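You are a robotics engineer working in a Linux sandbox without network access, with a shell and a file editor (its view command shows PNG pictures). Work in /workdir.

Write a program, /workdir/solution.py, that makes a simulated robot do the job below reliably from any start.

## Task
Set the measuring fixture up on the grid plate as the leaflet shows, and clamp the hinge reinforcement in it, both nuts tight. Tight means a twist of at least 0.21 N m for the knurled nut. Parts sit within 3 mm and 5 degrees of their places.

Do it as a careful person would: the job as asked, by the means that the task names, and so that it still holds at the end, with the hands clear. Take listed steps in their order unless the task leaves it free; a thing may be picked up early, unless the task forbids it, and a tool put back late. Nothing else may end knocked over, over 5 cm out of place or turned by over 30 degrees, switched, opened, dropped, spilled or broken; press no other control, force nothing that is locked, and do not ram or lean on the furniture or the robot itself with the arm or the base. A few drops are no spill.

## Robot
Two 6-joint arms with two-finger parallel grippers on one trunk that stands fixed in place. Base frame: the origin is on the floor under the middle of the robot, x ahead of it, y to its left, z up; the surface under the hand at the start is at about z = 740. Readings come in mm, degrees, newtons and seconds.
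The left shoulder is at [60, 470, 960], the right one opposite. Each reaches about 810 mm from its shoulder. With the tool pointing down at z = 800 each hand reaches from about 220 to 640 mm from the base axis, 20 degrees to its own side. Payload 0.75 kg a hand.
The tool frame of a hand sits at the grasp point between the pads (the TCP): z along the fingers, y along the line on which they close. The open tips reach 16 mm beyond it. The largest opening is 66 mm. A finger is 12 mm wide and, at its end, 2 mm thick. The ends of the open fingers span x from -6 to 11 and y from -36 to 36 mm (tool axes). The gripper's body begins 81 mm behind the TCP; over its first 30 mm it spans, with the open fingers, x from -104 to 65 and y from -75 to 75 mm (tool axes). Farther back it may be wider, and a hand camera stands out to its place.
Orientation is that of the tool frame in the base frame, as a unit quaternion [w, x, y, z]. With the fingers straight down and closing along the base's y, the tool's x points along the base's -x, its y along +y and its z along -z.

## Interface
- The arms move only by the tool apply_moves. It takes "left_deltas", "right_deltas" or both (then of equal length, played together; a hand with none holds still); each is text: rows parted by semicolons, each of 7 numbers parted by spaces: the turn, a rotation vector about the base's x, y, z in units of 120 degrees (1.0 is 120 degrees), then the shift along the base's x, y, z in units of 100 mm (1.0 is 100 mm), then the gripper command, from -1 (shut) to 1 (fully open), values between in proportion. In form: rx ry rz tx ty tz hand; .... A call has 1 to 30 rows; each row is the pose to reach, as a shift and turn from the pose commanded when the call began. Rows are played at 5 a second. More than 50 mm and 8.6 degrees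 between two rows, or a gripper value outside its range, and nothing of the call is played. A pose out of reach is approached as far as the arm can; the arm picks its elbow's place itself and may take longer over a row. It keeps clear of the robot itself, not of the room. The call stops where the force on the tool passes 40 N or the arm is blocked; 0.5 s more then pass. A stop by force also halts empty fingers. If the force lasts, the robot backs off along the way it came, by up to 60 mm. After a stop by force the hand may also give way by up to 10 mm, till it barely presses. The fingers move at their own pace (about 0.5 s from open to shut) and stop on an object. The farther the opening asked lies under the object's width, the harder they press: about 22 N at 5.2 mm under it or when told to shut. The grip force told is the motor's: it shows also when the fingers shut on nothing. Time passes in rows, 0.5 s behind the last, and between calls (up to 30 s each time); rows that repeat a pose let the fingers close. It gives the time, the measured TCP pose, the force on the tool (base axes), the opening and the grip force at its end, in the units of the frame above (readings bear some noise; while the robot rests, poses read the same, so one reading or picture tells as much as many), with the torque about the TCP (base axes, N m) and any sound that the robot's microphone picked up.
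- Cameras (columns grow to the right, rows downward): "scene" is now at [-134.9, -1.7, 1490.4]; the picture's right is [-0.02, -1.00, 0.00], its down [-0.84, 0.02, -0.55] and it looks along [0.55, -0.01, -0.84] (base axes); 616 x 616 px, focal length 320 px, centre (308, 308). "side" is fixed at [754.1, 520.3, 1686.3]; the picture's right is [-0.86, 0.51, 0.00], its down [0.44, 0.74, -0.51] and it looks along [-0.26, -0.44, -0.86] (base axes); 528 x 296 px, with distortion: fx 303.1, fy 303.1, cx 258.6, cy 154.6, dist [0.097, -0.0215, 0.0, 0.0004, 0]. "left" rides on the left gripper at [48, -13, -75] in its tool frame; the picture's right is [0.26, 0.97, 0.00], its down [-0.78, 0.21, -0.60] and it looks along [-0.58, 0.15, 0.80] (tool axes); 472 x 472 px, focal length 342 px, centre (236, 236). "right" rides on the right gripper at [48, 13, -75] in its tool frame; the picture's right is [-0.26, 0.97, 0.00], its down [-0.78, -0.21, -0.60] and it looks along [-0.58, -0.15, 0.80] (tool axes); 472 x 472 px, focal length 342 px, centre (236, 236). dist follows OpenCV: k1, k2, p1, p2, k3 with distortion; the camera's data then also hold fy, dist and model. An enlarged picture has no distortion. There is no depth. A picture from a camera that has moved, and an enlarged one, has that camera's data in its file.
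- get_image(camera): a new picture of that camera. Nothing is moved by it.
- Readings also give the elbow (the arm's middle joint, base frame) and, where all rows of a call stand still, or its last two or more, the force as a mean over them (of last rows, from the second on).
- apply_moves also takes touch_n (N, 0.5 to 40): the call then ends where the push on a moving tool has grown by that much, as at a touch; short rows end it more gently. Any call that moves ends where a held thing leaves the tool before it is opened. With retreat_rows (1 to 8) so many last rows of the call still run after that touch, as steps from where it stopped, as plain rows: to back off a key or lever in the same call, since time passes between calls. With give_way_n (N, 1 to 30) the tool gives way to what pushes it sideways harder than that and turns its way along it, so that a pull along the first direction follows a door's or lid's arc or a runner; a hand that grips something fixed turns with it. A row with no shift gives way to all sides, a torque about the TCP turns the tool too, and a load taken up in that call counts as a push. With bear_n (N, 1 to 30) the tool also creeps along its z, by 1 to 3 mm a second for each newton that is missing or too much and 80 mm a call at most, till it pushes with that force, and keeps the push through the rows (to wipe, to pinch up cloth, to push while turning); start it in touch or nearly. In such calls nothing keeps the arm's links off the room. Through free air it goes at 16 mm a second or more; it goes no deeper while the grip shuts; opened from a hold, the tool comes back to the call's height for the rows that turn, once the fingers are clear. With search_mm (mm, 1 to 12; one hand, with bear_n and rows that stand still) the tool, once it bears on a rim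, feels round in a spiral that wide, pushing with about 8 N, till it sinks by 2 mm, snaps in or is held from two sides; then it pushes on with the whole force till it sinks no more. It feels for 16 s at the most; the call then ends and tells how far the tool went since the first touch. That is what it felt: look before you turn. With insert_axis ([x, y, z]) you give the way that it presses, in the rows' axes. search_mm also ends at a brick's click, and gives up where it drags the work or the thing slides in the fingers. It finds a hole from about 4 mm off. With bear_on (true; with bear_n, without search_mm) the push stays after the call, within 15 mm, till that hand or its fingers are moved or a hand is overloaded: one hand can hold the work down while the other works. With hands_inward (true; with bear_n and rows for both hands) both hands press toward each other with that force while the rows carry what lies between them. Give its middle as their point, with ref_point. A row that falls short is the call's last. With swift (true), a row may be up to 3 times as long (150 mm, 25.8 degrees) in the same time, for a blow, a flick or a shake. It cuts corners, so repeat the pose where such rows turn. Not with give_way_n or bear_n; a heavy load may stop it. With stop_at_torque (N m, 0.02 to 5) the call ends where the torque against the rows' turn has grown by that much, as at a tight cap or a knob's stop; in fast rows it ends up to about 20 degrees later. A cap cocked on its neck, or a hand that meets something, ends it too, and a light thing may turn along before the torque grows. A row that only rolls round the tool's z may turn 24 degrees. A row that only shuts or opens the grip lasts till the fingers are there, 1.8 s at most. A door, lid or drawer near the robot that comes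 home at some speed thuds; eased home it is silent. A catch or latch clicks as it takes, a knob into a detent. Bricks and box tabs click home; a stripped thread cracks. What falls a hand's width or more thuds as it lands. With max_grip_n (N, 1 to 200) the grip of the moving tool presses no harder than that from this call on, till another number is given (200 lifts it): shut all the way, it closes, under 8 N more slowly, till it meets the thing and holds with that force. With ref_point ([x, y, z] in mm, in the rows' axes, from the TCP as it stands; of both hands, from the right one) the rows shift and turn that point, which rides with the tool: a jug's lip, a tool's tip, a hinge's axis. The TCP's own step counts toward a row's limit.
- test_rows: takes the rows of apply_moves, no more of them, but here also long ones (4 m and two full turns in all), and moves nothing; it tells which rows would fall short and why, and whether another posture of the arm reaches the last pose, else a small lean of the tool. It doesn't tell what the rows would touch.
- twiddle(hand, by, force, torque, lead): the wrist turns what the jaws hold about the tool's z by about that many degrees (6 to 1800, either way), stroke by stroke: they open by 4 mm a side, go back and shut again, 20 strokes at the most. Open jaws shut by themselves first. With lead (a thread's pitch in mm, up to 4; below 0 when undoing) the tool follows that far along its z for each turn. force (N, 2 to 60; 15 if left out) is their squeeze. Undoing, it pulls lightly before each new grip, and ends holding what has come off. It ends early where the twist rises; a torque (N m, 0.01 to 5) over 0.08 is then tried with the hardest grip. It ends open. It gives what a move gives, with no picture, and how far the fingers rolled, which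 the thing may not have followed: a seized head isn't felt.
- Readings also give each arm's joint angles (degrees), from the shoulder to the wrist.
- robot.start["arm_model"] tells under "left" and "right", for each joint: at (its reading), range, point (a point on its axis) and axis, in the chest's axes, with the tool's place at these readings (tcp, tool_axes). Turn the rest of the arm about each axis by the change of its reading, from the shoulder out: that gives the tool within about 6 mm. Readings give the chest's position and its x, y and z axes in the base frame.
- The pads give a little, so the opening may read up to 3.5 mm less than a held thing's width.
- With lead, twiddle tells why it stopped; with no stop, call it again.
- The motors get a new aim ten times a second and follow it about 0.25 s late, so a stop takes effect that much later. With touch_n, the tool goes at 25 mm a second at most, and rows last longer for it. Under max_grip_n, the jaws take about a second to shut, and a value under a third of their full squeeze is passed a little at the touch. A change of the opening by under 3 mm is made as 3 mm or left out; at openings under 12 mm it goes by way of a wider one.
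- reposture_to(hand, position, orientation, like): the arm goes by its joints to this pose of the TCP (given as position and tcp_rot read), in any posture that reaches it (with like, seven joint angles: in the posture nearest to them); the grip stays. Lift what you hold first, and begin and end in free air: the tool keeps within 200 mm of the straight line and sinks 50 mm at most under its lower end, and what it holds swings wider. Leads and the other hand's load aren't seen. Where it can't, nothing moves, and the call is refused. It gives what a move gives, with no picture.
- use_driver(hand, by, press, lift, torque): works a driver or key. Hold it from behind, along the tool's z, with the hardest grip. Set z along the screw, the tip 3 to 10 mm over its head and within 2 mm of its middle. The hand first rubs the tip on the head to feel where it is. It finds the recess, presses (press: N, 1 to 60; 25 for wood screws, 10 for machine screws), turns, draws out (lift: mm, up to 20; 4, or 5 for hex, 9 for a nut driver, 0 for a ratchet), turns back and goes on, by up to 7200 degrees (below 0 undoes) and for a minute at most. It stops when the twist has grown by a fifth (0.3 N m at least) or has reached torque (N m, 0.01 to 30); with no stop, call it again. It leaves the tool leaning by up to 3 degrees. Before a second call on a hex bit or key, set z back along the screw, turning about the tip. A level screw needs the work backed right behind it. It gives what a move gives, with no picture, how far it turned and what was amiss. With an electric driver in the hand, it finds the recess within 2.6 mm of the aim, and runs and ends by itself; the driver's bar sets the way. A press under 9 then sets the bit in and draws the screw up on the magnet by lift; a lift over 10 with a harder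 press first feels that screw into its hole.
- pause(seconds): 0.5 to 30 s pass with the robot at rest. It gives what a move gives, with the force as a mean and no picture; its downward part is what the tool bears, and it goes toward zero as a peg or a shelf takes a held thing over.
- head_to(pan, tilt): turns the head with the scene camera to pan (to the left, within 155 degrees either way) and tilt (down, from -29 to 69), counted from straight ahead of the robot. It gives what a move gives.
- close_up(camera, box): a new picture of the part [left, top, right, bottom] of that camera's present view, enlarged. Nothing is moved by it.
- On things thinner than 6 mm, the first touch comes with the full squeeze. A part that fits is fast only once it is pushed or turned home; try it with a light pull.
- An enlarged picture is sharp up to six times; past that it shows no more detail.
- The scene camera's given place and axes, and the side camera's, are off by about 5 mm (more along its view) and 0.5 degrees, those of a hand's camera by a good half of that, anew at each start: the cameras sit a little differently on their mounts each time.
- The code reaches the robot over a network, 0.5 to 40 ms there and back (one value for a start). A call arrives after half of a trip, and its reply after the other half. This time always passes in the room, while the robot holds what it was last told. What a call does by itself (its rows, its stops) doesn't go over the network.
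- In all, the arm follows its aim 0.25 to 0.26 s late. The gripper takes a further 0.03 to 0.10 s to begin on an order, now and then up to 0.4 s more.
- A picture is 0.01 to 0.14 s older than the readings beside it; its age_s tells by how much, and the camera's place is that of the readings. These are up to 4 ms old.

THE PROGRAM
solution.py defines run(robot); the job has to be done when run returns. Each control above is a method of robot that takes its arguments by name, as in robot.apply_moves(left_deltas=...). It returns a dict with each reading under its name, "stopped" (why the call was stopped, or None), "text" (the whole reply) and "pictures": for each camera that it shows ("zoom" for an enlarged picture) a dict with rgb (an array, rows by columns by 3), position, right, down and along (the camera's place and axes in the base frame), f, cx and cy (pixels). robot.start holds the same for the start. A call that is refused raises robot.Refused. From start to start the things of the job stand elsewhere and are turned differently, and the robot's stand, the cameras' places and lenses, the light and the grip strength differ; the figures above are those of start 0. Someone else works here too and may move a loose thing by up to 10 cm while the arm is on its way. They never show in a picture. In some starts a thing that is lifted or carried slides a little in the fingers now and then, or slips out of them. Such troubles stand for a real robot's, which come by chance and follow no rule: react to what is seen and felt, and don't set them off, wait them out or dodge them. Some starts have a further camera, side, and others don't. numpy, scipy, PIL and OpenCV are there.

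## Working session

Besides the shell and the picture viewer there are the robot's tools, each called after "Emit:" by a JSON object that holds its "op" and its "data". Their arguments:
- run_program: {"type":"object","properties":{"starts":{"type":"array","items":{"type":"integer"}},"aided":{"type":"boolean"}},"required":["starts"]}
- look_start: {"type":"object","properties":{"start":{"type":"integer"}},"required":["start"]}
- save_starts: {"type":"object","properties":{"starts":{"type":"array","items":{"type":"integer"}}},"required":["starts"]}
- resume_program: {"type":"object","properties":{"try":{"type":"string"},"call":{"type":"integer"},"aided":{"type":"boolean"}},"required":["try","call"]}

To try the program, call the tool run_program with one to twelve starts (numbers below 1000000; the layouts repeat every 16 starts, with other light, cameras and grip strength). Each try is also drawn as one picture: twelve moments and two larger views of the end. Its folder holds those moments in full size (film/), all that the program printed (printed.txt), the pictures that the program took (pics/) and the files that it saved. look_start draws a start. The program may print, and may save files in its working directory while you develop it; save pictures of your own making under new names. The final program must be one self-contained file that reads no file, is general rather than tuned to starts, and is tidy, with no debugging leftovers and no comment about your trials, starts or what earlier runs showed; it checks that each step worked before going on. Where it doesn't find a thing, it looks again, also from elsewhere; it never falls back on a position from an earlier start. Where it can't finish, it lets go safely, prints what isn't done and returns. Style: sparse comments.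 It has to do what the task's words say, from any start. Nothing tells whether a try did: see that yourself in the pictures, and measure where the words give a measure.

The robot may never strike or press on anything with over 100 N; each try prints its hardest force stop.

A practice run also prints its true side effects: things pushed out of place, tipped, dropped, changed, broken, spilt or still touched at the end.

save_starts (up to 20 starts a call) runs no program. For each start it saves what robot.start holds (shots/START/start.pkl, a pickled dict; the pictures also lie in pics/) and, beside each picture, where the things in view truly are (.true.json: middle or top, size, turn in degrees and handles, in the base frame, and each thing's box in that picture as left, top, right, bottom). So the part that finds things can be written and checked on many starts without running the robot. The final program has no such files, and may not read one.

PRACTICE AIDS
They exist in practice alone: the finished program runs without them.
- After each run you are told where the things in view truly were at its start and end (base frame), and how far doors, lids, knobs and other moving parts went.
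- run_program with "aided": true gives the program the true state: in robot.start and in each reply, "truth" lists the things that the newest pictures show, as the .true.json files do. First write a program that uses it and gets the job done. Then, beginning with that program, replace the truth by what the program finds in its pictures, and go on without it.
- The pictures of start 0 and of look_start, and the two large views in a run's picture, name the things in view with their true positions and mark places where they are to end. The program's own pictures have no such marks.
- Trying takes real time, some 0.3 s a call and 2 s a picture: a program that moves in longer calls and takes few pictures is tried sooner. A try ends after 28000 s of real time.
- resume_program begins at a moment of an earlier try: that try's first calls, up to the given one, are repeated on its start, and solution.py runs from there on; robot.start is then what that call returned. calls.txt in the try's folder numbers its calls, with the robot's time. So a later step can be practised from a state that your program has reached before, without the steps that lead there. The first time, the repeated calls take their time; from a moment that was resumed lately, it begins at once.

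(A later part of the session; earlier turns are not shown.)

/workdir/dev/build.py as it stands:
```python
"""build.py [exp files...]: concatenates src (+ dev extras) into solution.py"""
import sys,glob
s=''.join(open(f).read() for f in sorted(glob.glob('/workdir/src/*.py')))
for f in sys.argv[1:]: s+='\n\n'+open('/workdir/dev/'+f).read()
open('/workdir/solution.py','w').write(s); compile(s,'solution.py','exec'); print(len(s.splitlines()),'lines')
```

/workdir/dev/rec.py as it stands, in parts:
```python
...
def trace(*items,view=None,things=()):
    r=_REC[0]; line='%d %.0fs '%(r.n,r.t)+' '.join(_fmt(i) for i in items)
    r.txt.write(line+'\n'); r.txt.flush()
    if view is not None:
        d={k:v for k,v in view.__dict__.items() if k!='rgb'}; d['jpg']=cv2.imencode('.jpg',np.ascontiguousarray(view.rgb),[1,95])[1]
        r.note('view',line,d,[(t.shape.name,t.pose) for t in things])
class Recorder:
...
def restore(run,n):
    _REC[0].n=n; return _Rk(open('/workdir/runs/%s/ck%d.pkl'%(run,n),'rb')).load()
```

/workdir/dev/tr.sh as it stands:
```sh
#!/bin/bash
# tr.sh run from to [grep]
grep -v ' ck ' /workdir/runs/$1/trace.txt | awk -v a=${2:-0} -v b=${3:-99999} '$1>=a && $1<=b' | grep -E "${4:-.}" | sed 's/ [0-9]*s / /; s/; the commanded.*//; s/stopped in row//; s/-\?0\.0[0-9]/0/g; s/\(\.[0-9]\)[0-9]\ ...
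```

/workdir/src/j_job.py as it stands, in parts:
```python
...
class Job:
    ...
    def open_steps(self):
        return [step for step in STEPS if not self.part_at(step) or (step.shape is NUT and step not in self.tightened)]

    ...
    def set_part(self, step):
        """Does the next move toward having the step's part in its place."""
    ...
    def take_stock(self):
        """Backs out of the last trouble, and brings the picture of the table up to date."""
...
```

```bash
cd /workdir && cat > dev/x16.py <<'EOF'
def run(robot):
    robot=Recorder(robot); job=restore('041_start38',246); job.rig.robot=robot
    for _ in range(3):
        try:
            job.take_stock(); job.set_part(job.open_steps()[0])
        except Trouble as e:
            trace('TROUBLE',str(e)); job.trouble=e
EOF
python3 dev/build.py rec.py x16.py; grep -n " ck 246" runs/041_start38/trace.txt; sed -n 244,249p runs/041_start38/calls.txt | cut -c1-120; cat src/h_cell.py
```

```text
2816 lines
94:246 334s ck 246
244 333.7 s close_up
245 333.8 s close_up
246 333.8 s close_up
247 339.8 s apply_moves
248 339.8 s close_up
249 340.8 s apply_moves


# ---------------------------------------------------------------- what stands where

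PARK = {hand: ik(hand, np.array([250, 520 * side, 1020]), tool_axes(15 * side, 0)) for hand, side in SIDE.items()}


def looking(hand, target, distance, azimuth, elevation, roll=0):
    """The tool's pose at which the hand's camera looks at a target."""
    axes = rz(azimuth) @ ry(elevation) @ np.array([[0.0, 0, 1], [1, 0, 0], [0, 1, 0]]) @ rz(roll)
    return Pose(target - distance * axes[:, 2], axes) * CAMERA[hand].inv()


def calibration_postures(hand, plate, count=9):
    """Postures as unlike as can be, all with a good view of the plate; the safest comes first."""
    options = []
    for distance, swing, elevation, roll in itertools.product((200, 260, 330), (-45, 0, 45), (35, 55, 75), (-70, 0, 70)):
        pose = looking(hand, plate([-15, 30 * SIDE[hand], 0]), distance, azimuth_from(hand, plate.p) + swing, elevation, roll)
        q = ik(hand, pose.p, pose.R)
        if within_limits(q, 4 * SPARE) and q[4] > 18 and pose(EXTREMES)[:, 2].min() > 875 and pose.p[0] < plate.p[0] + 60:
            options.append((elevation - 0.2 * (abs(roll) + abs(swing)) + 0.01 * distance, q))
    Q = np.array([q for _, q in sorted(options, key=lambda option: -option[0])])
    chosen = [0]
    while len(chosen) < min(count, len(Q)):
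        chosen.append(int(np.argmax(norm((Q[:, None] - Q[chosen]) * [3, 2, 2, 1, 1.5, 1]).min(1))))
    order = [chosen.pop(0)]
    while chosen:
        order.append(chosen.pop(int(np.argmin(norm(Q[chosen] - Q[order[-1]])))))
    return Q[order]


def best_view(views, point):
    return max(views, key=lambda view: min(*view.project(point), *(view.size - view.project(point))) / view.f)


class Cell:
    """The things on the table, kept up to date by looking."""

    def __init__(self, robot):
        self.rig, self.things, self.ghosts, self.colours = Rig(robot), [], [], {}
        self.arms = self.rig.arms

    @property
    def plate(self):
        return self.rig.calibration.plate

    def others(self, *left_out):
        return [thing for thing in self.things if thing not in left_out]

    def go(self, arm, q, load=None, without=()):
        for pace in (24 if load else 40, 5, 2):
            start = arm.q
            if not arm.follow(route(arm, q, self.others(*without), load, pace)):
                return
            if not arm.drags(start, q):
                break
        raise Trouble("the %s arm was stopped on its way" % arm.hand)

    def park(self, but=None):
        for hand, arm in self.arms.items():
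            if hand != but and abs(arm.q - PARK[hand]).max() > 4:
                try:
                    self.go(arm, PARK[hand])
                except Trouble:
                    arm.glide(arm.tool.shifted(UP * 40 + 15 * unit((SHOULDER[hand] - arm.tool.p) * [1, 1, 0])))
                    self.go(arm, PARK[hand])

    def close_up(self, camera, points, margin):
        view = self.rig.close_up(camera, points, margin)
        view.grey, view.table = self.colours[camera]
        view.shade, view.glare = (0.45, 0.85) if camera in SIDE else (0.0, 0.0)
        return view

    def find_plate(self):
        for pan, tilt in ((0, 50), (0, 44), (12, 50), (-12, 50)):
            self.rig.call("head_to", pan=pan, tilt=tilt)
            self.rig.lenses["scene"] = self.rig.picture("scene")
            view = self.rig.close_up("scene", box((390, 670), (-330, 330), (PLATE_TOP,)), 0)
            plate = match_grid(view, np.array([530, 0, PLATE_TOP]), np.arange(-10, 11, 2), 220, 21)[0]
            if plate is not None and self.aim_scene(plate):
                return plate
        raise Trouble("the plate was not found")

    def aim_scene(self, plate):
        """Takes the scene camera's true place and colours from the plate."""
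        view = self.rig.close_up("scene", plate(HOLES), 40)
        if sight_plate(view, plate, 40) is None:
            return False
        self.rig.lenses["scene"].pose = view.pose
        self.colours["scene"] = plate_tone(view, plate), table_tone(view, plate)
        return True

    def set_fixtures(self):
        plate = self.plate
        view = self.close_up("scene", plate(box((100, 480), (-330, 330), (-20, 200))), 0)
        self.things = [Thing(PLATE, plate, placed=True), *(Thing(STUD, plate * Pose(top), placed=True) for top in STUDS.values()),
                       locate(LEAFLET, plate * Pose([200, 0, -20]), view, 160, np.arange(-14, 15))]

    def calibrate(self, arm):
        calibration, colours = self.rig.calibration, []
        for q in calibration_postures(arm.hand, self.plate):
            self.go(arm, q)
            view = self.rig.picture(arm.hand)
            holes = sight_plate(view, self.plate, 70 if len(colours) < 3 else 15)
            if holes is not None and holes.sum() >= 8:
                calibration.add(arm.hand, arm.q, view, holes)
                calibration.solve()
                colours.append((plate_tone(view, self.plate), table_tone(view, self.plate)))
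        if len(colours) < 4:
            raise Trouble("the %s camera does not see the plate" % arm.hand)
        self.colours[arm.hand] = np.median(colours, axis=0)
        self.park()

    def prepare(self):
        for hand, arm in self.arms.items():
            arm.anchor(PARK[hand])
        self.rig.calibration.plate = self.find_plate()
        self.set_fixtures()
        for arm in self.arms.values():
            self.calibrate(arm)
        self.aim_scene(self.plate)
        self.set_fixtures()
        for shape, xy in RACKS.items():
            self.things.append(Thing(shape, self.plate * Pose([*xy, -20])))
            self.find_rack(self.things[-1], 30)
        self.survey()

    def find_rack(self, rack, swing):
        view = self.close_up("scene", rack.pose(rack.shape.corners), 130)
        rough = locate(rack.shape, rack.pose, view, 120, np.arange(-swing, swing + 1, 3))
        rack.pose = locate(rack.shape, rough.pose, view, 6, np.arange(-3, 4)).pose

    def missing(self):
        return [shape for shape, count in PARTS.items() for _ in range(count - sum(t.shape is shape for t in self.things))]

    def tiles(self):
        return [self.close_up("scene", box((x - 155, x + 155), (y - 160, y + 160), (750,)), 25)
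                for x in (330, 640) for y in (-480, -160, 160, 480)]

    def gone(self, thing, views):
        """Whether the views show that a thing is no longer in its place."""
        known, view = self.others(thing), best_view(views, thing.middle)
        if thing.vouched or share_shown(thing, view, [other for other in known if other.distance(thing.middle) < 400]) < 0.5:
            return False
        seen = judge(thing.shape, thing.pose, view, known)
        return seen.score < 0.22 or norm(seen.middle - thing.middle) > 9

    def forget(self, thing):
        self.things = self.others(thing)

    def survey(self):
        """Looks over the whole table from the head, and finds what is missing or has moved."""
        views = self.tiles()
        for thing in [thing for thing in self.things if thing.shape in (*PARTS, *RACKS) and self.gone(thing, views)]:
            trace("gone", thing.shape.name, thing.middle)  # dev
            if thing.shape in RACKS:
                self.find_rack(thing, 45)
            elif not thing.placed:
                self.forget(thing)
            elif HINGE not in self.missing():
                self.verify(thing)
        found = discover(views, self.missing(), self.things)
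        ghosts = [thing for thing in found if any(norm(thing.middle - ghost) < 4 for ghost in self.ghosts)]
        if ghosts:
            found = discover(views, self.missing(), self.things + ghosts)
        trace("found", len(found), len(ghosts), [(t.shape.name, t.middle, round(t.pose.lean)) for t in found if len(found) < 5])  # dev
        self.things += found
        for thing in found:
            if thing.score < 0.5:
                self.verify(thing)

    def refresh(self):
        """Parks the arms and makes sure that all is where it is believed to be."""
        self.park()
        views = [self.close_up("scene", box((260, 800), (y - 230, y + 230), (750,)), 0) for y in (-400, 0, 400)]
        if self.missing() or any(self.gone(thing, views) for thing in self.things if thing.shape in (*PARTS, *RACKS)):
            self.survey()

    def face(self, thing, distances=(170, 230, 300)):
        """Takes a hand's camera to where it sees a thing best; returns the hand, and what else it sees."""
        obstacles, options = Obstacles(self.things), []
        near = [other for other in self.others(thing) if other.distance(thing.middle) < 300]
        for hand, distance, swing, elevation in itertools.product(SIDE, distances, (-50, -25, 0, 25, 50), (30, 45, 60, 75, 90)):
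            tool = looking(hand, thing.middle, distance, azimuth_from(hand, thing.middle) + swing, elevation)
            q, lens = self.arms[hand].joints(tool, SPARE), copy.copy(self.rig.lenses[hand])
            if q is not None and obstacles.clearance(hand_bodies(hand, tool, OPEN), 30) > 25:
                lens.pose = tool * CAMERA[hand]
                shown = share_shown(thing, lens, near + jaws(tool, OPEN) + [Thing(BODY, Pose())])
                options.append((shown - 0.02 * strain(q) - distance / 1500 - abs(elevation - 55) / 300, hand, q))
        if not options:
            raise Trouble("no hand gets a view of the %s" % thing.shape.name)
        _, hand, q = max(options, key=lambda option: option[0])
        arm = self.arms[hand]
        self.park(but=hand)
        arm.opening = OPEN
        self.go(arm, q)
        return hand, self.others(thing) + jaws(arm.tool, arm.gap)

    def inspect(self, thing, guesses=()):
        """The thing as a hand's camera sees it, near its pose or near one of the guesses; None if it is not there."""
        hand, known = self.face(thing)
        view = self.close_up(hand, np.vstack([pose(thing.shape.corners) for pose in (thing.pose, *guesses)]), 8)
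        seen = max((find_near(Thing(thing.shape, pose), view, known, 3 + 5 * (thing.shape is HINGE)) for pose in (thing.pose, *guesses)),
                   key=lambda guess: guess.score)
        trace("inspect", thing.shape.name, seen.middle - thing.middle, wrap(seen.pose.yaw - thing.pose.yaw), seen.score, view=view, things=[seen])  # dev
        return seen if seen.score > SEEN else None

    def disown(self, thing):
        """Forgets a part that is not there, whatever the head's camera makes of that place."""
        self.forget(thing)
        self.ghosts.append(thing.middle)

    def verify(self, thing):
        """Keeps a doubtful part only if a close look shows it."""
        guesses = [thing.pose.raised(rise) for rise in (-6, -3, 3) if thing.placed]
        guesses += [thing.pose * Pose(R=rz(yaw)) for yaw in range(-40, 41, 10) if thing.shape is FINGER]
        thing.vouched = self.inspect(thing, guesses) is not None
        if not thing.vouched:
            self.disown(thing)

    def search(self):
        """Looks for the missing parts all over the table with the hands' cameras."""
        spots = box((260, 480, 720), (-520, -260, 0, 260, 520), (TABLE,))
        for spot in sorted(spots, key=lambda spot: norm(spot - (self.ghosts or [self.plate.p])[-1])):
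            if not self.missing():
                break
            with contextlib.suppress(Trouble):
                hand, known = self.face(Thing(NUT, Pose([*spot[:2], level_under(spot, self.things)])), (300, 360))
                view = self.close_up(hand, spot, 1000)
                for propped in (False, True):
                    for rough in discover([view], self.missing(), known, 0.25, propped):
                        seen = find_near(rough, self.close_up(hand, rough.pose(rough.shape.corners), 10), known, 5)
                        trace("searched", propped, seen.shape.name, seen.middle, rough.score, seen.score, view=view, things=[seen])  # dev
                        if seen.score > 0.45:
                            self.things.append(Thing(seen.shape, seen.pose if propped else rough.pose, depth=seen.depth, vouched=True))
                            known.append(self.things[-1])
```

Emit:
{"op": "resume_program", "data": {"try": "041_start38", "call": 246}}

```text
start 38: the program ran to its end; ended at 468 s after 114 calls; force stops 0; side effects: none; picture: runs/042_start38/film.png
truly, at the start (base frame, mm): short gold column middle [512.0, 262.0, 762.0], turned -139.0 degrees; locating pin middle [502.0, 426.0, 757.0], turned 91.0 degrees; short gold column middle [332.0, 437.0, 762.0], turned -156.0 degrees; rest pad middle [358.0, 352.0, 750.0], turned 117.0 degrees; tall blue column middle [393.0, 452.0, 772.0], turned 66.0 degrees; locating pin middle [372.0, 303.0, 757.0], turned 155.0 degrees; tall blue column middle [706.0, 260.0, 772.0], turned -133.0 degrees; rest pad middle [678.0, 211.0, 750.0], turned -112.0 degrees; reference sphere middle [454.0, 553.0, 776.0], turned 34.0 degrees; reference sphere middle [463.0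, 230.0, 776.0], turned -114.0 degrees; hinge reinforcement middle [660.0, -259.0, 755.0], turned 93.0 degrees; short black spacer middle [305.0, -225.0, 761.0], turned -102.0 degrees; clamp finger middle [524.0, -381.0, 745.0], turned 104.0 degrees; long white spacer middle [683.0, -108.0, 771.0], turned -105.0 degrees; clamp finger middle [337.0, -17.0, 745.0], turned 23.0 degrees; knurled nut middle [350.0, 85.0, 748.0], turned -45.0 degrees
truly, at the end (base frame, mm): short gold column middle [505.0, 145.0, 768.0], turned -169.0 degrees; locating pin middle [505.0, 145.0, 796.0], turned 156.0 degrees; short gold column middle [555.0, 145.0, 768.0], turned -107.0 degrees; rest pad middle [555.0, 145.0, 790.0], turned 47.0 degrees; tall blue column middle [505.0, -5.0, 778.0], turned 180.0 degrees; locating pin middle [505.0, -5.0, 816.0], turned -84.0 degrees; tall blue column middle [555.0, -5.0, 778.0], turned -152.0 degrees; rest pad middle [555.0, -5.0, 810.0], turned -112.0 degrees; reference sphere middle [454.0, 553.0, 776.0], turned 34.0 degrees; reference sphere middle [463.0, 230.0, 776.0], turned -114.0 degrees; hinge reinforcement middle [660.0, -259.0, 755.0], turned 93.0 degrees; short black spacer middle [604.0, 145.0, 781.0], turned -102.0 degrees; clamp finger middle [524.0, -381.0, 745.0], turned 104.0 degrees; long white spacer middle [683.0, -108.0, 771.0], turned -105.0 degrees; clamp finger middle [337.0, -17.0, 745.0], turned 23.0 degrees; knurled nut middle [350.0, 85.0, 748.0], turned -45.0 degrees
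```

```bash
cd /workdir && dev/tr.sh 042_start38 0 9999 | grep -v settle; cat runs/042_start38/printed.txt | tail -3
```

```text
249 ===== locating pin 2.2 ((left 20)) 0
251 look [0.1 -0.1 0.9] 0.6 0.7
254 look [0 0 0.4] 0.2 0.7
259 grasp [3.8 -0.3 11.7] 16.5 33.1
262 wide 0.7 0.8 (0.6 1.36)
262 in hand 0.8 [-0.7 0 -3.5] [0.3 -0.8 0.1]
262 span (10)
264 in hand 0.8 [0 0 0] [0.2 0 0]
270 enter [0 0 0] [0 1.7 -5.2] 0.4 0
271 wide 0.7 0.8 (0.2 2.05)
271 in hand 0.8 [0 0 0] [0.3 -0.2 0.1]
275 home [0 1.2 0.4] 0.2 2.6 [-0.5 0.3 5.8]
276 wide 0.7 0.8 (0.1 1.77)
276 in hand 0.8 [0 0 -0.1] [0.3 -0.2 0.1]
276 centre 0 [0.6 -0.3 -0.6] [-0.3 0.3 0]
277 centre 0 [0.4 -0.2 -0.3] [-0.3 0.3 0]
278 centre 0 [-0.7 0.2 -0.1] [-0.3 0.3 0]
279 centre 0 [-0.6 0.3 0] [-0.3 0.3 0]
281 wide 0.7 0.8 (0.1 1.76)
281 in hand 0.8 [0 0 0] [0.1 0 0]
281 centre 1 [-0.6 0.2 0.3] [-0.2 0.1 0]
282 centre 1 [0.4 -0.1 0.2] [-0.2 0.1 0]
283 centre 1 [0.2 -0.1 0.3] [-0.2 0.1 0]
284 wide 0.7 0.8 (0.2 1.89)
284 in hand 0.8 [0 0 0] [0 0 0]
284 centre 2 [0 0 0.3] [-0.4 0.2 0]
287 look [0.5 -0.4 0.4] -1.5 0.6
291 ===== locating pin 2.8 ((left 35)) 0
293 look [0.2 -0.2 0.8] -0.1 0.6
296 look [-0.2 0.1 0.3] -0.6 0.7
301 grasp [3.0 -0.5 12.3] 16.3 32.7
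304 in hand 0.8 [-0.3 0 -0.6] [0.1 0.6 0.1]
304 span (7.00)
307 in hand 0.6 [-0.5 0 0.6] [0.1 -1.3 0]
313 enter [0 0 0] [0.8 0.3 -6.0] 0.2 0
314 in hand 0.7 [-0.2 0 0.2] [0 -0.4 0]
315 home [1.0 0.3 0.3] 0.5 0 [0.4 0.6 4.3]
316 in hand 0.7 [0 0 0] [0.2 -0.3 0.1]
316 centre 0 [0.7 -0.8 -0.3] [0 0 0]
317 centre 0 [0.9 -1.2 0] [0 0 0]
318 centre 0 [-0.2 0.9 -1.3] [0 0 0]
319 centre 0 [-0.6 0.4 -0.6] [0 0 0]
321 in hand 0.7 [0 0 0] [0 0.3 0]
321 centre 1 [-0.1 0 0.1] [0 0 0]
324 look [0.1 0.2 1.1] -46.2 0.6
328 ===== black spacer 6.9 ((left 55)) 0
330 look [0.2 0.7 -0.2] -0.8 0.8
333 look [0 0 0.1] -0.1 0.8
339 grasp [14.1 0 21.6] 18.9 33.3
342 in hand 0.8 [-0.2 -0.1 -0.1] [0.4 -0.3 -0.6]
342 span (9.04)
345 in hand 0.8 [0 0 0] [0 0 0.1]
353 enter [0 0 0] [-0.8 0 -6.1] 0.2 0
354 in hand 0.8 [0 0 0] [-0.1 0 0.1]
357 home [-1.1 0.2 -0.3] 0.2 0 [-11.9 3.7 7.2]
360 look [-0.9 0.4 0.2] -1.3 0.8
```

```bash
cd /workdir && python3 dev/build.py rec.py && cp -r src src_043
```

```text
2807 lines
```

Emit:
{"op": "run_program", "data": {"starts": [44,45,46,47,48,49,50,51,52,53,54,55]}}

```text
start 44: the program ran to its end; ended at 2018 s after 1143 calls; force stops 1, the hardest at 40 N; side effects: none; picture: runs/043_start44/film.png
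truly, at the start (base frame, mm): short gold column middle [743.0, 401.0, 762.0], turned -72.0 degrees; locating pin middle [423.0, 152.0, 757.0], turned 122.0 degrees; short gold column middle [371.0, 108.0, 751.0], turned -89.0 degrees; rest pad middle [497.0, 268.0, 750.0], turned 44.0 degrees; tall blue column middle [267.0, 183.0, 772.0], turned 84.0 degrees; locating pin middle [363.0, 46.0, 757.0], turned -116.0 degrees; tall blue column middle [576.0, 432.0, 772.0], turned 48.0 degrees; rest pad middle [397.0, 391.0, 750.0], turned -95.0 degrees; reference sphere middle [394.0, 342.0, 776.0], turned 12.0 degrees; reference sphere middle [670.0, 114.0, 776.0], turned -146.0 degrees; hinge reinforcement middle [631.0, -262.0, 755.0], turned 101.0 degrees; short black spacer middle [371.0, -186.0, 761.0], turned 23.0 degrees; clamp finger middle [314.0, -235.0, 745.0], turned -82.0 degrees; long white spacer middle [430.0, -311.0, 771.0], turned -163.0 degrees; clamp finger middle [561.0, -444.0, 745.0], turned 81.0 degrees; knurled nut middle [485.0, -302.0, 748.0], turned 158.0 degrees
truly, at the end (base frame, mm): short gold column middle [555.0, 45.0, 768.0], turned -86.0 degrees; locating pin middle [505.0, 45.0, 796.0], turned 174.0 degrees; short gold column middle [505.0, 45.0, 768.0], turned -169.0 degrees; rest pad middle [555.0, -105.0, 810.0], turned -16.0 degrees; tall blue column middle [555.0, -105.0, 778.0], turned -24.0 degrees; locating pin middle [506.0, -105.0, 816.0], turned -18.0 degrees; tall blue column middle [505.0, -105.0, 778.0], turned 89.0 degrees; rest pad middle [555.0, 45.0, 790.0], turned 53.0 degrees; reference sphere middle [455.0, 95.0, 782.0], turned -8.0 degrees; reference sphere middle [455.0, -155.0, 782.0], turned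 -156.0 degrees; hinge reinforcement middle [531.0, -30.0, 815.0], turned -90.0 degrees; short black spacer middle [606.0, 45.0, 781.0], turned 73.0 degrees; clamp finger middle [582.0, -106.0, 827.0], turned -90.0 degrees; long white spacer middle [605.0, -104.0, 791.0], turned -73.0 degrees; clamp finger middle [582.0, 45.0, 807.0], turned -89.0 degrees; knurled nut middle [605.0, 45.0, 820.0], turned 47.0 degrees
The fixture is set up and the hinge reinforcement is clamped.

start 45: the program ran to its end; ended at 1995 s after 1200 calls; force stops 0; side effects: none; picture: runs/043_start45/film.png
truly, at the start (base frame, mm): short gold column middle [520.0, 416.0, 762.0], turned 35.0 degrees; locating pin middle [358.0, 202.0, 749.0], turned 88.0 degrees; short gold column middle [331.0, 342.0, 762.0], turned 61.0 degrees; rest pad middle [449.0, 243.0, 750.0], turned -47.0 degrees; tall blue column middle [499.0, 252.0, 751.0], turned -4.0 degrees; locating pin middle [701.0, 401.0, 757.0], turned 115.0 degrees; tall blue column middle [471.0, 512.0, 772.0], turned -33.0 degrees; rest pad middle [658.0, 193.0, 750.0], turned -31.0 degrees; reference sphere middle [565.0, 497.0, 776.0], turned 30.0 degrees; reference sphere middle [516.0, 508.0, 776.0], turned 103.0 degrees; hinge reinforcement middle [634.0, -326.0, 755.0], turned 172.0 degrees; short black spacer middle [418.0, -138.0, 761.0], turned 98.0 degrees; clamp finger middle [533.0, -189.0, 745.0], turned 38.0 degrees; long white spacer middle [353.0, 30.0, 771.0], turned -59.0 degrees; clamp finger middle [284.0, -81.0, 745.0], turned 122.0 degrees; knurled nut middle [509.0, -434.0, 748.0], turned 0.0 degrees
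truly, at the end (base frame, mm): short gold column middle [555.0, 145.0, 768.0], turned 4.0 degrees; locating pin middle [505.0, -5.0, 816.0], turned 81.0 degrees; short gold column middle [505.0, 145.0, 768.0], turned 56.0 degrees; rest pad middle [555.0, 145.0, 790.0], turned -77.0 degrees; tall blue column middle [555.0, -5.0, 778.0], turned 170.0 degrees; locating pin middle [504.0, 145.0, 796.0], turned 80.0 degrees; tall blue column middle [505.0, -5.0, 778.0], turned -20.0 degrees; rest pad middle [555.0, -5.0, 810.0], turned -31.0 degrees; reference sphere middle [455.0, -55.0, 782.0], turned -61.0 degrees; reference sphere middle [455.0, 195.0, 782.0], turned 73.0 degrees; hinge reinforcement middle [529.0, 70.0, 815.0], turned -90.0 degrees; short black spacer middle [605.0, 145.0, 781.0], turned 88.0 degrees; clamp finger middle [582.0, -7.0, 827.0], turned -88.0 degrees; long white spacer middle [604.0, -6.0, 791.0], turned -30.0 degrees; clamp finger middle [582.0, 145.0, 807.0], turned -91.0 degrees; knurled nut middle [605.0, 145.0, 820.0], turned 90.0 degrees
The fixture is set up and the hinge reinforcement is clamped.

start 46: the program ran to its end; ended at 2178 s after 1317 calls; force stops 1, the hardest at 40 N; side effects: none; picture: runs/043_start46/film.png
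truly, at the start (base frame, mm): short gold column middle [389.0, 71.0, 762.0], turned -16.0 degrees; locating pin middle [626.0, 363.0, 757.0], turned 68.0 degrees; short gold column middle [370.0, -23.0, 762.0], turned -18.0 degrees; rest pad middle [482.0, 368.0, 750.0], turned -165.0 degrees; tall blue column middle [737.0, 171.0, 772.0], turned 93.0 degrees; locating pin middle [506.0, -5.0, 766.0], turned -172.0 degrees; tall blue column middle [637.0, 98.0, 772.0], turned -27.0 degrees; rest pad middle [395.0, -170.0, 750.0], turned 34.0 degrees; reference sphere middle [760.0, 218.0, 776.0], turned 102.0 degrees; reference sphere middle [403.0, 294.0, 776.0], turned -69.0 degrees; hinge reinforcement middle [671.0, -448.0, 755.0], turned 62.0 degrees; short black spacer middle [628.0, -284.0, 761.0], turned 110.0 degrees; clamp finger middle [445.0, -381.0, 745.0], turned -135.0 degrees; long white spacer middle [401.0, -126.0, 771.0], turned 61.0 degrees; clamp finger middle [542.0, -347.0, 745.0], turned -145.0 degrees; knurled nut middle [303.0, -139.0, 748.0], turned -90.0 degrees
truly, at the end (base frame, mm): short gold column middle [555.0, -5.0, 768.0], turned -17.0 degrees; locating pin middle [505.0, -4.0, 796.0], turned 9.0 degrees; short gold column middle [505.0, -5.0, 768.0], turned -54.0 degrees; rest pad middle [555.0, -5.0, 790.0], turned -96.0 degrees; tall blue column middle [505.0, -155.0, 778.0], turned 42.0 degrees; locating pin middle [505.0, -155.0, 816.0], turned -155.0 degrees; tall blue column middle [555.0, -155.0, 778.0], turned -88.0 degrees; rest pad middle [555.0, -155.0, 810.0], turned -155.0 degrees; reference sphere middle [455.0, -205.0, 782.0], turned 102.0 degrees; reference sphere middle [455.0, 45.0, 782.0], turned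 -99.0 degrees; hinge reinforcement middle [530.0, -79.0, 815.0], turned -90.0 degrees; short black spacer middle [606.0, -5.0, 781.0], turned 79.0 degrees; clamp finger middle [582.0, -155.0, 827.0], turned -90.0 degrees; long white spacer middle [606.0, -155.0, 791.0], turned 123.0 degrees; clamp finger middle [582.0, -6.0, 807.0], turned -90.0 degrees; knurled nut middle [605.0, -5.0, 820.0], turned 133.0 degrees
The fixture is set up and the hinge reinforcement is clamped.

start 47: the program ran to its end; ended at 2552 s after 938 calls; force stops 0; side effects: none; picture: runs/043_start47/film.png
truly, at the start (base frame, mm): short gold column middle [289.0, 102.0, 762.0], turned -33.0 degrees; locating pin middle [389.0, 105.0, 757.0], turned -80.0 degrees; short gold column middle [378.0, 15.0, 762.0], turned 59.0 degrees; rest pad middle [676.0, 204.0, 750.0], turned -110.0 degrees; tall blue column middle [620.0, 310.0, 772.0], turned -5.0 degrees; locating pin middle [350.0, -29.0, 757.0], turned 70.0 degrees; tall blue column middle [503.0, 314.0, 772.0], turned 86.0 degrees; rest pad middle [584.0, 57.0, 750.0], turned -65.0 degrees; reference sphere middle [312.0, 258.0, 776.0], turned -92.0 degrees; reference sphere middle [478.0, 43.0, 776.0], turned 178.0 degrees; hinge reinforcement middle [669.0, -484.0, 755.0], turned -66.0 degrees; short black spacer middle [333.0, -564.0, 761.0], turned 160.0 degrees; clamp finger middle [460.0, -344.0, 745.0], turned -32.0 degrees; long white spacer middle [344.0, -156.0, 771.0], turned -40.0 degrees; clamp finger middle [325.0, -280.0, 745.0], turned 86.0 degrees; knurled nut middle [670.0, -299.0, 748.0], turned 85.0 degrees
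truly, at the end (base frame, mm): short gold column middle [555.0, -55.0, 768.0], turned -83.0 degrees; locating pin middle [511.0, -77.0, 769.0], turned -116.0 degrees; short gold column middle [505.0, -55.0, 768.0], turned 29.0 degrees; rest pad middle [555.0, -55.0, 790.0], turned -160.0 degrees; tall blue column middle [555.0, -205.0, 778.0], turned -88.0 degrees; locating pin middle [645.0, -323.0, 749.0], turned -166.0 degrees; tall blue column middle [505.0, -205.0, 778.0], turned 101.0 degrees; rest pad middle [555.0, -205.0, 810.0], turned -71.0 degrees; reference sphere middle [312.0, 258.0, 776.0], turned -92.0 degrees; reference sphere middle [478.0, 43.0, 776.0], turned 178.0 degrees; hinge reinforcement middle [548.0, -151.0, 815.0], turned -91.0 degrees; short black spacer middle [606.0, -55.0, 781.0], turned 35.0 degrees; clamp finger middle [460.0, -344.0, 745.0], turned -32.0 degrees; long white spacer middle [605.0, -204.0, 791.0], turned -60.0 degrees; clamp finger middle [325.0, -280.0, 745.0], turned 86.0 degrees; knurled nut middle [670.0, -299.0, 748.0], turned 85.0 degrees
Not done: the hinge reinforcement is not in its place.
Not done: the left clamp finger is not in its place.
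Not done: the right clamp finger is not in its place.
Not done: the left knurled nut is not in its place.
Not done: the right knurled nut is not in its place.
Not done: the left reference sphere is not in its place.
Not done: the right reference sphere is not in its place.
The last trouble: no hinge reinforcement was found.

start 48: the program ran to its end; ended at 1917 s after 1090 calls; force stops 0; side effects: none; picture: runs/043_start48/film.png
truly, at the start (base frame, mm): short gold column middle [726.0, 355.0, 762.0], turned 174.0 degrees; locating pin middle [376.0, 129.0, 757.0], turned -74.0 degrees; short gold column middle [688.0, 270.0, 762.0], turned 30.0 degrees; rest pad middle [588.0, 386.0, 750.0], turned 179.0 degrees; tall blue column middle [542.0, 159.0, 772.0], turned -159.0 degrees; locating pin middle [432.0, 390.0, 757.0], turned -25.0 degrees; tall blue column middle [518.0, 214.0, 772.0], turned -121.0 degrees; rest pad middle [413.0, 14.0, 750.0], turned 127.0 degrees; reference sphere middle [281.0, 221.0, 776.0], turned -102.0 degrees; reference sphere middle [278.0, 139.0, 776.0], turned -32.0 degrees; hinge reinforcement middle [580.0, -472.0, 755.0], turned 84.0 degrees; short black spacer middle [392.0, -200.0, 761.0], turned -140.0 degrees; clamp finger middle [463.0, -251.0, 745.0], turned 115.0 degrees; long white spacer middle [283.0, -97.0, 771.0], turned -120.0 degrees; clamp finger middle [721.0, -328.0, 745.0], turned -61.0 degrees; knurled nut middle [484.0, -372.0, 748.0], turned 100.0 degrees
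truly, at the end (base frame, mm): short gold column middle [555.0, 45.0, 768.0], turned 124.0 degrees; locating pin middle [505.0, -105.0, 816.0], turned -21.0 degrees; short gold column middle [505.0, 45.0, 768.0], turned -8.0 degrees; rest pad middle [555.0, 45.0, 790.0], turned 178.0 degrees; tall blue column middle [555.0, -105.0, 778.0], turned 169.0 degrees; locating pin middle [505.0, 44.0, 796.0], turned -7.0 degrees; tall blue column middle [505.0, -105.0, 778.0], turned -80.0 degrees; rest pad middle [555.0, -105.0, 810.0], turned 143.0 degrees; reference sphere middle [455.0, 95.0, 782.0], turned -93.0 degrees; reference sphere middle [455.0, -155.0, 782.0], turned -112.0 degrees; hinge reinforcement middle [529.0, -31.0, 815.0], turned -90.0 degrees; short black spacer middle [605.0, 46.0, 781.0], turned -9.0 degrees; clamp finger middle [581.0, 46.0, 807.0], turned -91.0 degrees; long white spacer middle [605.0, -105.0, 791.0], turned 171.0 degrees; clamp finger middle [582.0, -106.0, 827.0], turned -90.0 degrees; knurled nut middle [605.0, -105.0, 840.0], turned -140.0 degrees
The fixture is set up and the hinge reinforcement is clamped.

start 49: the program ran to its end; ended at 1777 s after 1063 calls; force stops 0; side effects: none; picture: runs/043_start49/film.png
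truly, at the start (base frame, mm): short gold column middle [261.0, 504.0, 762.0], turned 70.0 degrees; locating pin middle [514.0, 607.0, 757.0], turned -169.0 degrees; short gold column middle [508.0, 438.0, 762.0], turned -88.0 degrees; rest pad middle [395.0, 191.0, 750.0], turned 44.0 degrees; tall blue column middle [738.0, 508.0, 772.0], turned 48.0 degrees; locating pin middle [401.0, 444.0, 757.0], turned 1.0 degrees; tall blue column middle [690.0, 478.0, 772.0], turned -82.0 degrees; rest pad middle [358.0, 186.0, 750.0], turned -144.0 degrees; reference sphere middle [710.0, 316.0, 776.0], turned -170.0 degrees; reference sphere middle [697.0, 263.0, 776.0], turned -135.0 degrees; hinge reinforcement middle [626.0, -122.0, 755.0], turned -14.0 degrees; short black spacer middle [381.0, 87.0, 761.0], turned 73.0 degrees; clamp finger middle [394.0, -171.0, 745.0], turned -23.0 degrees; long white spacer middle [641.0, 49.0, 771.0], turned 156.0 degrees; clamp finger middle [364.0, -87.0, 745.0], turned -140.0 degrees; knurled nut middle [476.0, -244.0, 748.0], turned 94.0 degrees
truly, at the end (base frame, mm): short gold column middle [555.0, 245.0, 768.0], turned 39.0 degrees; locating pin middle [505.0, 245.0, 796.0], turned 141.0 degrees; short gold column middle [505.0, 245.0, 768.0], turned -119.0 degrees; rest pad middle [555.0, 245.0, 790.0], turned 64.0 degrees; tall blue column middle [505.0, 95.0, 778.0], turned 29.0 degrees; locating pin middle [505.0, 95.0, 816.0], turned 11.0 degrees; tall blue column middle [555.0, 95.0, 778.0], turned -124.0 degrees; rest pad middle [555.0, 95.0, 810.0], turned 176.0 degrees; reference sphere middle [455.0, 295.0, 782.0], turned 100.0 degrees; reference sphere middle [455.0, 45.0, 782.0], turned -135.0 degrees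; hinge reinforcement middle [530.0, 169.0, 815.0], turned -90.0 degrees; short black spacer middle [605.0, 246.0, 781.0], turned 102.0 degrees; clamp finger middle [581.0, 95.0, 827.0], turned -90.0 degrees; long white spacer middle [605.0, 96.0, 791.0], turned -156.0 degrees; clamp finger middle [582.0, 245.0, 807.0], turned -90.0 degrees; knurled nut middle [605.0, 95.0, 840.0], turned -172.0 degrees
The fixture is set up and the hinge reinforcement is clamped.

start 50: the program ran to its end; ended at 2118 s after 1184 calls; force stops 3, the hardest at 40 N; side effects: none; picture: runs/043_start50/film.png
truly, at the start (base frame, mm): short gold column middle [749.0, 346.0, 762.0], turned -12.0 degrees; locating pin middle [452.0, 515.0, 749.0], turned -172.0 degrees; short gold column middle [360.0, 295.0, 762.0], turned -90.0 degrees; rest pad middle [353.0, 412.0, 750.0], turned -76.0 degrees; tall blue column middle [324.0, 155.0, 772.0], turned -90.0 degrees; locating pin middle [568.0, 233.0, 757.0], turned -25.0 degrees; tall blue column middle [308.0, 222.0, 772.0], turned 164.0 degrees; rest pad middle [349.0, 371.0, 750.0], turned -153.0 degrees; reference sphere middle [547.0, 301.0, 751.0], turned -176.0 degrees; reference sphere middle [748.0, 288.0, 776.0], turned 117.0 degrees; hinge reinforcement middle [617.0, -255.0, 755.0], turned -147.0 degrees; short black spacer middle [551.0, -125.0, 761.0], turned 51.0 degrees; clamp finger middle [403.0, -167.0, 745.0], turned -165.0 degrees; long white spacer middle [499.0, -387.0, 771.0], turned 66.0 degrees; clamp finger middle [436.0, -343.0, 745.0], turned -17.0 degrees; knurled nut middle [350.0, -22.0, 748.0], turned -154.0 degrees
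truly, at the end (base frame, mm): short gold column middle [555.0, 145.0, 768.0], turned -2.0 degrees; locating pin middle [505.0, 145.0, 796.0], turned -31.0 degrees; short gold column middle [505.0, 145.0, 768.0], turned -99.0 degrees; tall blue column middle [555.0, -5.0, 778.0], turned -124.0 degrees; locating pin middle [504.0, -5.0, 816.0], turned -30.0 degrees; tall blue column middle [505.0, -5.0, 778.0], turned -56.0 degrees; reference sphere middle [455.0, 195.0, 782.0], turned 16.0 degrees; reference sphere middle [455.0, -55.0, 782.0], turned 97.0 degrees; hinge reinforcement middle [529.0, 69.0, 815.0], turned -90.0 degrees; short black spacer middle [604.0, 145.0, 781.0], turned 130.0 degrees; clamp finger middle [581.0, 146.0, 807.0], turned -91.0 degrees; long white spacer middle [605.0, -5.0, 791.0], turned -166.0 degrees; clamp finger middle [582.0, -5.0, 827.0], turned -91.0 degrees; knurled nut middle [605.0, 145.0, 820.0], turned -118.0 degrees; knurled nut middle [605.0, -5.0, 840.0], turned -74.0 degrees; pin holder middle [460.0, 370.0, 751.0], turned -90.0 degrees
A nut is down and was turned with the whole grip, but its twist was not felt.
The fixture is set up and the hinge reinforcement is clamped.

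start 51: the program ran to its end; ended at 2163 s after 1336 calls; force stops 6, the hardest at 40 N; side effects: none; picture: runs/043_start51/film.png
truly, at the start (base frame, mm): short gold column middle [388.0, 56.0, 762.0], turned -31.0 degrees; locating pin middle [679.0, 129.0, 757.0], turned 66.0 degrees; short gold column middle [519.0, 376.0, 762.0], turned 169.0 degrees; rest pad middle [398.0, 344.0, 750.0], turned 173.0 degrees; tall blue column middle [409.0, 150.0, 772.0], turned -136.0 degrees; locating pin middle [697.0, 175.0, 757.0], turned -11.0 degrees; tall blue column middle [653.0, 367.0, 772.0], turned -6.0 degrees; rest pad middle [668.0, 283.0, 750.0], turned 98.0 degrees; reference sphere middle [677.0, -38.0, 776.0], turned 75.0 degrees; reference sphere middle [271.0, 12.0, 776.0], turned 103.0 degrees; hinge reinforcement middle [677.0, -470.0, 755.0], turned 89.0 degrees; short black spacer middle [430.0, -269.0, 761.0], turned 119.0 degrees; clamp finger middle [463.0, -472.0, 745.0], turned -101.0 degrees; long white spacer middle [322.0, -170.0, 771.0], turned 18.0 degrees; clamp finger middle [483.0, -333.0, 745.0], turned -131.0 degrees; knurled nut middle [321.0, -85.0, 748.0], turned 165.0 degrees
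truly, at the end (base frame, mm): short gold column middle [505.0, -5.0, 768.0], turned -44.0 degrees; locating pin middle [505.0, -155.0, 816.0], turned 56.0 degrees; short gold column middle [555.0, -5.0, 768.0], turned -119.0 degrees; tall blue column middle [555.0, -155.0, 778.0], turned 142.0 degrees; tall blue column middle [505.0, -155.0, 778.0], turned -55.0 degrees; reference sphere middle [455.0, -205.0, 782.0], turned 166.0 degrees; reference sphere middle [455.0, 45.0, 782.0], turned 173.0 degrees; hinge reinforcement middle [530.0, -81.0, 815.0], turned -90.0 degrees; short black spacer middle [605.0, -5.0, 781.0], turned 20.0 degrees; clamp finger middle [581.0, -155.0, 827.0], turned -90.0 degrees; long white spacer middle [604.0, -155.0, 791.0], turned 48.0 degrees; clamp finger middle [581.0, -5.0, 807.0], turned -90.0 degrees; knurled nut middle [605.0, -5.0, 820.0], turned 34.0 degrees; knurled nut middle [605.0, -155.0, 840.0], turned 41.0 degrees
The fixture is set up and the hinge reinforcement is clamped.

start 52: the program ran to its end; ended at 2089 s after 1202 calls; force stops 1, the hardest at 40 N; side effects: none; picture: runs/043_start52/film.png
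truly, at the start (base frame, mm): short gold column middle [350.0, 186.0, 762.0], turned -73.0 degrees; locating pin middle [422.0, 358.0, 757.0], turned 78.0 degrees; short gold column middle [285.0, 149.0, 762.0], turned 173.0 degrees; rest pad middle [689.0, 399.0, 750.0], turned -43.0 degrees; tall blue column middle [470.0, 571.0, 772.0], turned -116.0 degrees; locating pin middle [648.0, 164.0, 757.0], turned 163.0 degrees; tall blue column middle [513.0, 324.0, 751.0], turned -77.0 degrees; rest pad middle [512.0, 519.0, 750.0], turned 119.0 degrees; reference sphere middle [275.0, 457.0, 776.0], turned 150.0 degrees; reference sphere middle [363.0, 448.0, 776.0], turned 17.0 degrees; hinge reinforcement middle [716.0, -296.0, 755.0], turned -123.0 degrees; short black spacer middle [547.0, -199.0, 761.0], turned -115.0 degrees; clamp finger middle [357.0, -278.0, 745.0], turned -114.0 degrees; long white spacer middle [699.0, 107.0, 771.0], turned -33.0 degrees; clamp finger middle [563.0, -380.0, 745.0], turned -161.0 degrees; knurled nut middle [328.0, -411.0, 748.0], turned 154.0 degrees
truly, at the end (base frame, mm): short gold column middle [555.0, 145.0, 768.0], turned -93.0 degrees; locating pin middle [505.0, 145.0, 796.0], turned 39.0 degrees; short gold column middle [505.0, 145.0, 768.0], turned -176.0 degrees; rest pad middle [555.0, -5.0, 810.0], turned -92.0 degrees; tall blue column middle [505.0, -5.0, 778.0], turned -116.0 degrees; locating pin middle [505.0, -5.0, 816.0], turned 113.0 degrees; tall blue column middle [555.0, -5.0, 778.0], turned -18.0 degrees; rest pad middle [555.0, 145.0, 790.0], turned 90.0 degrees; reference sphere middle [455.0, 195.0, 782.0], turned 111.0 degrees; reference sphere middle [455.0, -55.0, 782.0], turned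 176.0 degrees; hinge reinforcement middle [531.0, 69.0, 815.0], turned -90.0 degrees; short black spacer middle [604.0, 145.0, 781.0], turned -61.0 degrees; clamp finger middle [582.0, 145.0, 807.0], turned -91.0 degrees; long white spacer middle [605.0, -4.0, 791.0], turned -83.0 degrees; clamp finger middle [581.0, -5.0, 827.0], turned -91.0 degrees; knurled nut middle [605.0, -5.0, 840.0], turned 26.0 degrees
The fixture is set up and the hinge reinforcement is clamped.

start 53: the program ran to its end; ended at 849 s after 600 calls; force stops 0; side effects: none; picture: runs/043_start53/film.png
truly, at the start (base frame, mm): short gold column middle [418.0, 409.0, 762.0], turned 129.0 degrees; locating pin middle [503.0, 372.0, 757.0], turned -22.0 degrees; short gold column middle [523.0, 318.0, 762.0], turned -23.0 degrees; rest pad middle [504.0, 182.0, 750.0], turned -174.0 degrees; tall blue column middle [703.0, 171.0, 772.0], turned 22.0 degrees; locating pin middle [656.0, 122.0, 757.0], turned 26.0 degrees; tall blue column middle [400.0, 251.0, 772.0], turned -44.0 degrees; rest pad middle [719.0, 328.0, 750.0], turned 20.0 degrees; reference sphere middle [375.0, 82.0, 776.0], turned 55.0 degrees; reference sphere middle [632.0, 377.0, 776.0], turned -19.0 degrees; hinge reinforcement middle [630.0, -307.0, 755.0], turned -85.0 degrees; short black spacer middle [487.0, -381.0, 761.0], turned 51.0 degrees; clamp finger middle [287.0, -128.0, 745.0], turned 154.0 degrees; long white spacer middle [294.0, -313.0, 771.0], turned 116.0 degrees; clamp finger middle [502.0, -298.0, 745.0], turned 159.0 degrees; knurled nut middle [680.0, -501.0, 748.0], turned 52.0 degrees
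truly, at the end (base frame, mm): short gold column middle [555.0, 45.0, 768.0], turned -110.0 degrees; locating pin middle [503.0, 372.0, 757.0], turned -22.0 degrees; short gold column middle [505.0, 45.0, 768.0], turned -63.0 degrees; rest pad middle [614.0, -54.0, 768.0], turned -82.0 degrees; tall blue column middle [555.0, -105.0, 778.0], turned -10.0 degrees; locating pin middle [656.0, 122.0, 757.0], turned 26.0 degrees; tall blue column middle [505.0, -105.0, 778.0], turned 176.0 degrees; rest pad middle [555.0, 45.0, 790.0], turned -9.0 degrees; reference sphere middle [375.0, 82.0, 776.0], turned 55.0 degrees; reference sphere middle [632.0, 377.0, 776.0], turned -19.0 degrees; hinge reinforcement middle [630.0, -307.0, 755.0], turned -85.0 degrees; short black spacer middle [487.0, -381.0, 761.0], turned 51.0 degrees; clamp finger middle [287.0, -128.0, 745.0], turned 154.0 degrees; long white spacer middle [294.0, -313.0, 771.0], turned 116.0 degrees; clamp finger middle [502.0, -298.0, 745.0], turned 159.0 degrees; knurled nut middle [680.0, -501.0, 748.0], turned 52.0 degrees
Not done: the right rest pad is not in its place.
Not done: the left locating pin is not in its place.
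Not done: the right locating pin is not in its place.
Not done: the left black spacer is not in its place.
Not done: the right white spacer is not in its place.
Not done: the hinge reinforcement is not in its place.
Not done: the left clamp finger is not in its place.
Not done: the right clamp finger is not in its place.
Not done: the left knurled nut is not in its place.
Not done: the right knurled nut is not in its place.
Not done: the left reference sphere is not in its place.
Not done: the right reference sphere is not in its place.
The last trouble: no rest pad was found.

start 54: the program ran to its end; ended at 2096 s after 1216 calls; force stops 1, the hardest at 40 N; side effects: none; picture: runs/043_start54/film.png
truly, at the start (base frame, mm): short gold column middle [512.0, 262.0, 762.0], turned -139.0 degrees; locating pin middle [502.0, 426.0, 757.0], turned 91.0 degrees; short gold column middle [332.0, 437.0, 762.0], turned -156.0 degrees; rest pad middle [358.0, 352.0, 750.0], turned 117.0 degrees; tall blue column middle [393.0, 452.0, 772.0], turned 66.0 degrees; locating pin middle [372.0, 303.0, 757.0], turned 155.0 degrees; tall blue column middle [706.0, 260.0, 772.0], turned -133.0 degrees; rest pad middle [678.0, 211.0, 750.0], turned -112.0 degrees; reference sphere middle [454.0, 553.0, 776.0], turned 34.0 degrees; reference sphere middle [463.0, 230.0, 776.0], turned -114.0 degrees; hinge reinforcement middle [660.0, -259.0, 755.0], turned 93.0 degrees; short black spacer middle [305.0, -225.0, 761.0], turned -102.0 degrees; clamp finger middle [524.0, -381.0, 745.0], turned 104.0 degrees; long white spacer middle [683.0, -108.0, 771.0], turned -105.0 degrees; clamp finger middle [337.0, -17.0, 745.0], turned 23.0 degrees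; knurled nut middle [350.0, 85.0, 748.0], turned -45.0 degrees
truly, at the end (base frame, mm): short gold column middle [505.0, 145.0, 768.0], turned -168.0 degrees; locating pin middle [506.0, 145.0, 796.0], turned 151.0 degrees; short gold column middle [555.0, 145.0, 768.0], turned -104.0 degrees; rest pad middle [555.0, 145.0, 790.0], turned 48.0 degrees; tall blue column middle [505.0, -5.0, 778.0], turned 169.0 degrees; locating pin middle [505.0, -5.0, 816.0], turned -135.0 degrees; tall blue column middle [555.0, -5.0, 778.0], turned -152.0 degrees; rest pad middle [555.0, -5.0, 810.0], turned -113.0 degrees; reference sphere middle [455.0, 195.0, 782.0], turned -45.0 degrees; reference sphere middle [455.0, -55.0, 782.0], turned -64.0 degrees; hinge reinforcement middle [530.0, 70.0, 815.0], turned -90.0 degrees; short black spacer middle [605.0, 145.0, 781.0], turned -102.0 degrees; clamp finger middle [582.0, -5.0, 827.0], turned -90.0 degrees; long white spacer middle [605.0, -5.0, 791.0], turned -106.0 degrees; clamp finger middle [582.0, 145.0, 807.0], turned -90.0 degrees; knurled nut middle [605.0, 145.0, 820.0], turned 22.0 degrees
The fixture is set up and the hinge reinforcement is clamped.

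start 55: the program ran to its end; ended at 1892 s after 1041 calls; force stops 0; side effects: none; picture: runs/043_start55/film.png
truly, at the start (base frame, mm): short gold column middle [583.0, 333.0, 762.0], turned 53.0 degrees; locating pin middle [404.0, 155.0, 757.0], turned 178.0 degrees; short gold column middle [369.0, -181.0, 762.0], turned 138.0 degrees; rest pad middle [701.0, 249.0, 750.0], turned -106.0 degrees; tall blue column middle [556.0, 70.0, 772.0], turned -27.0 degrees; locating pin middle [408.0, -77.0, 757.0], turned -143.0 degrees; tall blue column middle [326.0, -40.0, 772.0], turned 150.0 degrees; rest pad middle [400.0, 323.0, 750.0], turned 42.0 degrees; reference sphere middle [682.0, -97.0, 776.0], turned 131.0 degrees; reference sphere middle [306.0, 209.0, 776.0], turned 143.0 degrees; hinge reinforcement middle [621.0, -490.0, 755.0], turned 106.0 degrees; short black spacer middle [485.0, -617.0, 761.0], turned 39.0 degrees; clamp finger middle [351.0, -269.0, 745.0], turned -17.0 degrees; long white spacer middle [401.0, -335.0, 771.0], turned -33.0 degrees; clamp finger middle [421.0, -498.0, 745.0], turned 51.0 degrees; knurled nut middle [606.0, -318.0, 748.0], turned -148.0 degrees
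truly, at the end (base frame, mm): short gold column middle [505.0, -55.0, 768.0], turned 100.0 degrees; tall blue column middle [505.0, -205.0, 778.0], turned -125.0 degrees; locating pin middle [505.0, -205.0, 816.0], turned -153.0 degrees; tall blue column middle [555.0, -205.0, 778.0], turned 120.0 degrees; reference sphere middle [455.0, -255.0, 782.0], turned -118.0 degrees; reference sphere middle [455.0, -5.0, 782.0], turned -177.0 degrees; hinge reinforcement middle [530.0, -129.0, 815.0], turned -90.0 degrees; short black spacer middle [605.0, -55.0, 781.0], turned 0.0 degrees; clamp finger middle [582.0, -55.0, 807.0], turned -90.0 degrees; long white spacer middle [606.0, -205.0, 791.0], turned 19.0 degrees; clamp finger middle [582.0, -206.0, 827.0], turned -90.0 degrees; knurled nut middle [605.0, -55.0, 820.0], turned 170.0 degrees; knurled nut middle [605.0, -205.0, 840.0], turned 118.0 degrees
The fixture is set up and the hinge reinforcement is clamped.
```

```bash
cd /workdir; for s in 44 45 46 48 49 50 51 52 54 55; do echo "== $s"; dev/tr.sh 043_start$s 0 9999 "TROUBLE|STOP|gone|searched|adapted|adrift|hidden|drawn|SOUND" | grep -v "torque grew" | cut -c1-110; done
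```

```text
== 44
386 TROUBLE the locating pin is not where it was
686 STOP  2 (right hand): the force on the tool passed its limit at 40 N (the readings are from after the stop
== 45
455 drawn [-11.6 -2.9 0] 8.6 [24.0 6.6 -8.0]
611 TROUBLE the knurled nut is not where it was
== 46
382 TROUBLE the rest pad lies otherwise than thought
590 drawn [-24.0 -0.6 0] 8.6 [25.1 1.6 -9.4]
797 STOP  6 (right hand): the force on the tool passed its limit at 40 N (the readings are from after the stop
== 48
== 49
417 drawn [-37.1 -23.6 0] 8.6 [16.8 16.3 -9.7]
500 TROUBLE the clamp finger is not where it was
== 50
462 drawn [-14.9 -5.8 0] 8.5 [25.2 10.9 -8.7]
490 drawn [-9.9 21.9 0] 8.5 [10.7 -24.8 -10.8]
822 STOP  5 (right hand): the force on the tool passed its limit at 40 N (the readings are from after the stop
868 STOP  7 (right hand): the force on the tool passed its limit at 40 N (the readings are from after the stop
917 STOP  7 (right hand): the force on the tool passed its limit at 40 N (the readings are from after the stop
== 51
279 TROUBLE the rest pad is not where it was
645 drawn [-24.0 0.1 0] 8.5 [27.2 0.7 -7.8]
809 STOP  2 (right hand): the force on the tool passed its limit at 40 N (the readings are from after the stop
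809 TROUBLE the right hand was stopped
811 STOP  3 (right hand): the force on the tool passed its limit at 40 N (the readings are from after the stop
811 TROUBLE again the right hand was stopped
813 adrift [-0.4 -0.4 -14.7]
816 STOP  3 (right hand): the force on the tool passed its limit at 40 N (the readings are from after the stop
816 TROUBLE again the right arm was stopped on its way
819 STOP  3 (right hand): the force on the tool passed its limit at 40 N (the readings are from after the stop
819 TROUBLE again the right arm was stopped on its way
822 STOP  3 (right hand): the force on the tool passed its limit at 40 N (the readings are from after the stop
822 TROUBLE again the right arm was stopped on its way
824 STOP  3 (right hand): the force on the tool passed its limit at 40 N (the readings are from after the stop
1299 hidden 0.1
== 52
313 TROUBLE no clear way for the left hand
322 hidden 0.2
451 drawn [-34.8 -9.2 0] 8.5 [23.8 2.8 -11.4]
454 STOP  10 (right hand): the force on the tool passed its limit at 40 N (the readings are from after the sto
1190 TROUBLE the reference sphere is not where it was
== 54
461 drawn [-22.7 -7.9 0] 8.5 [24.1 9.1 -9.2]
488 drawn [0 4.0 0] 8.9 [9.9 -23.8 -9.5]
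972 STOP  5 (right hand): the force on the tool passed its limit at 40 N (the readings are from after the stop
== 55
486 drawn [-4.0 0.1 0] 8.5 [26.9 1.1 -10.0]
579 TROUBLE the knurled nut is not where it was
```

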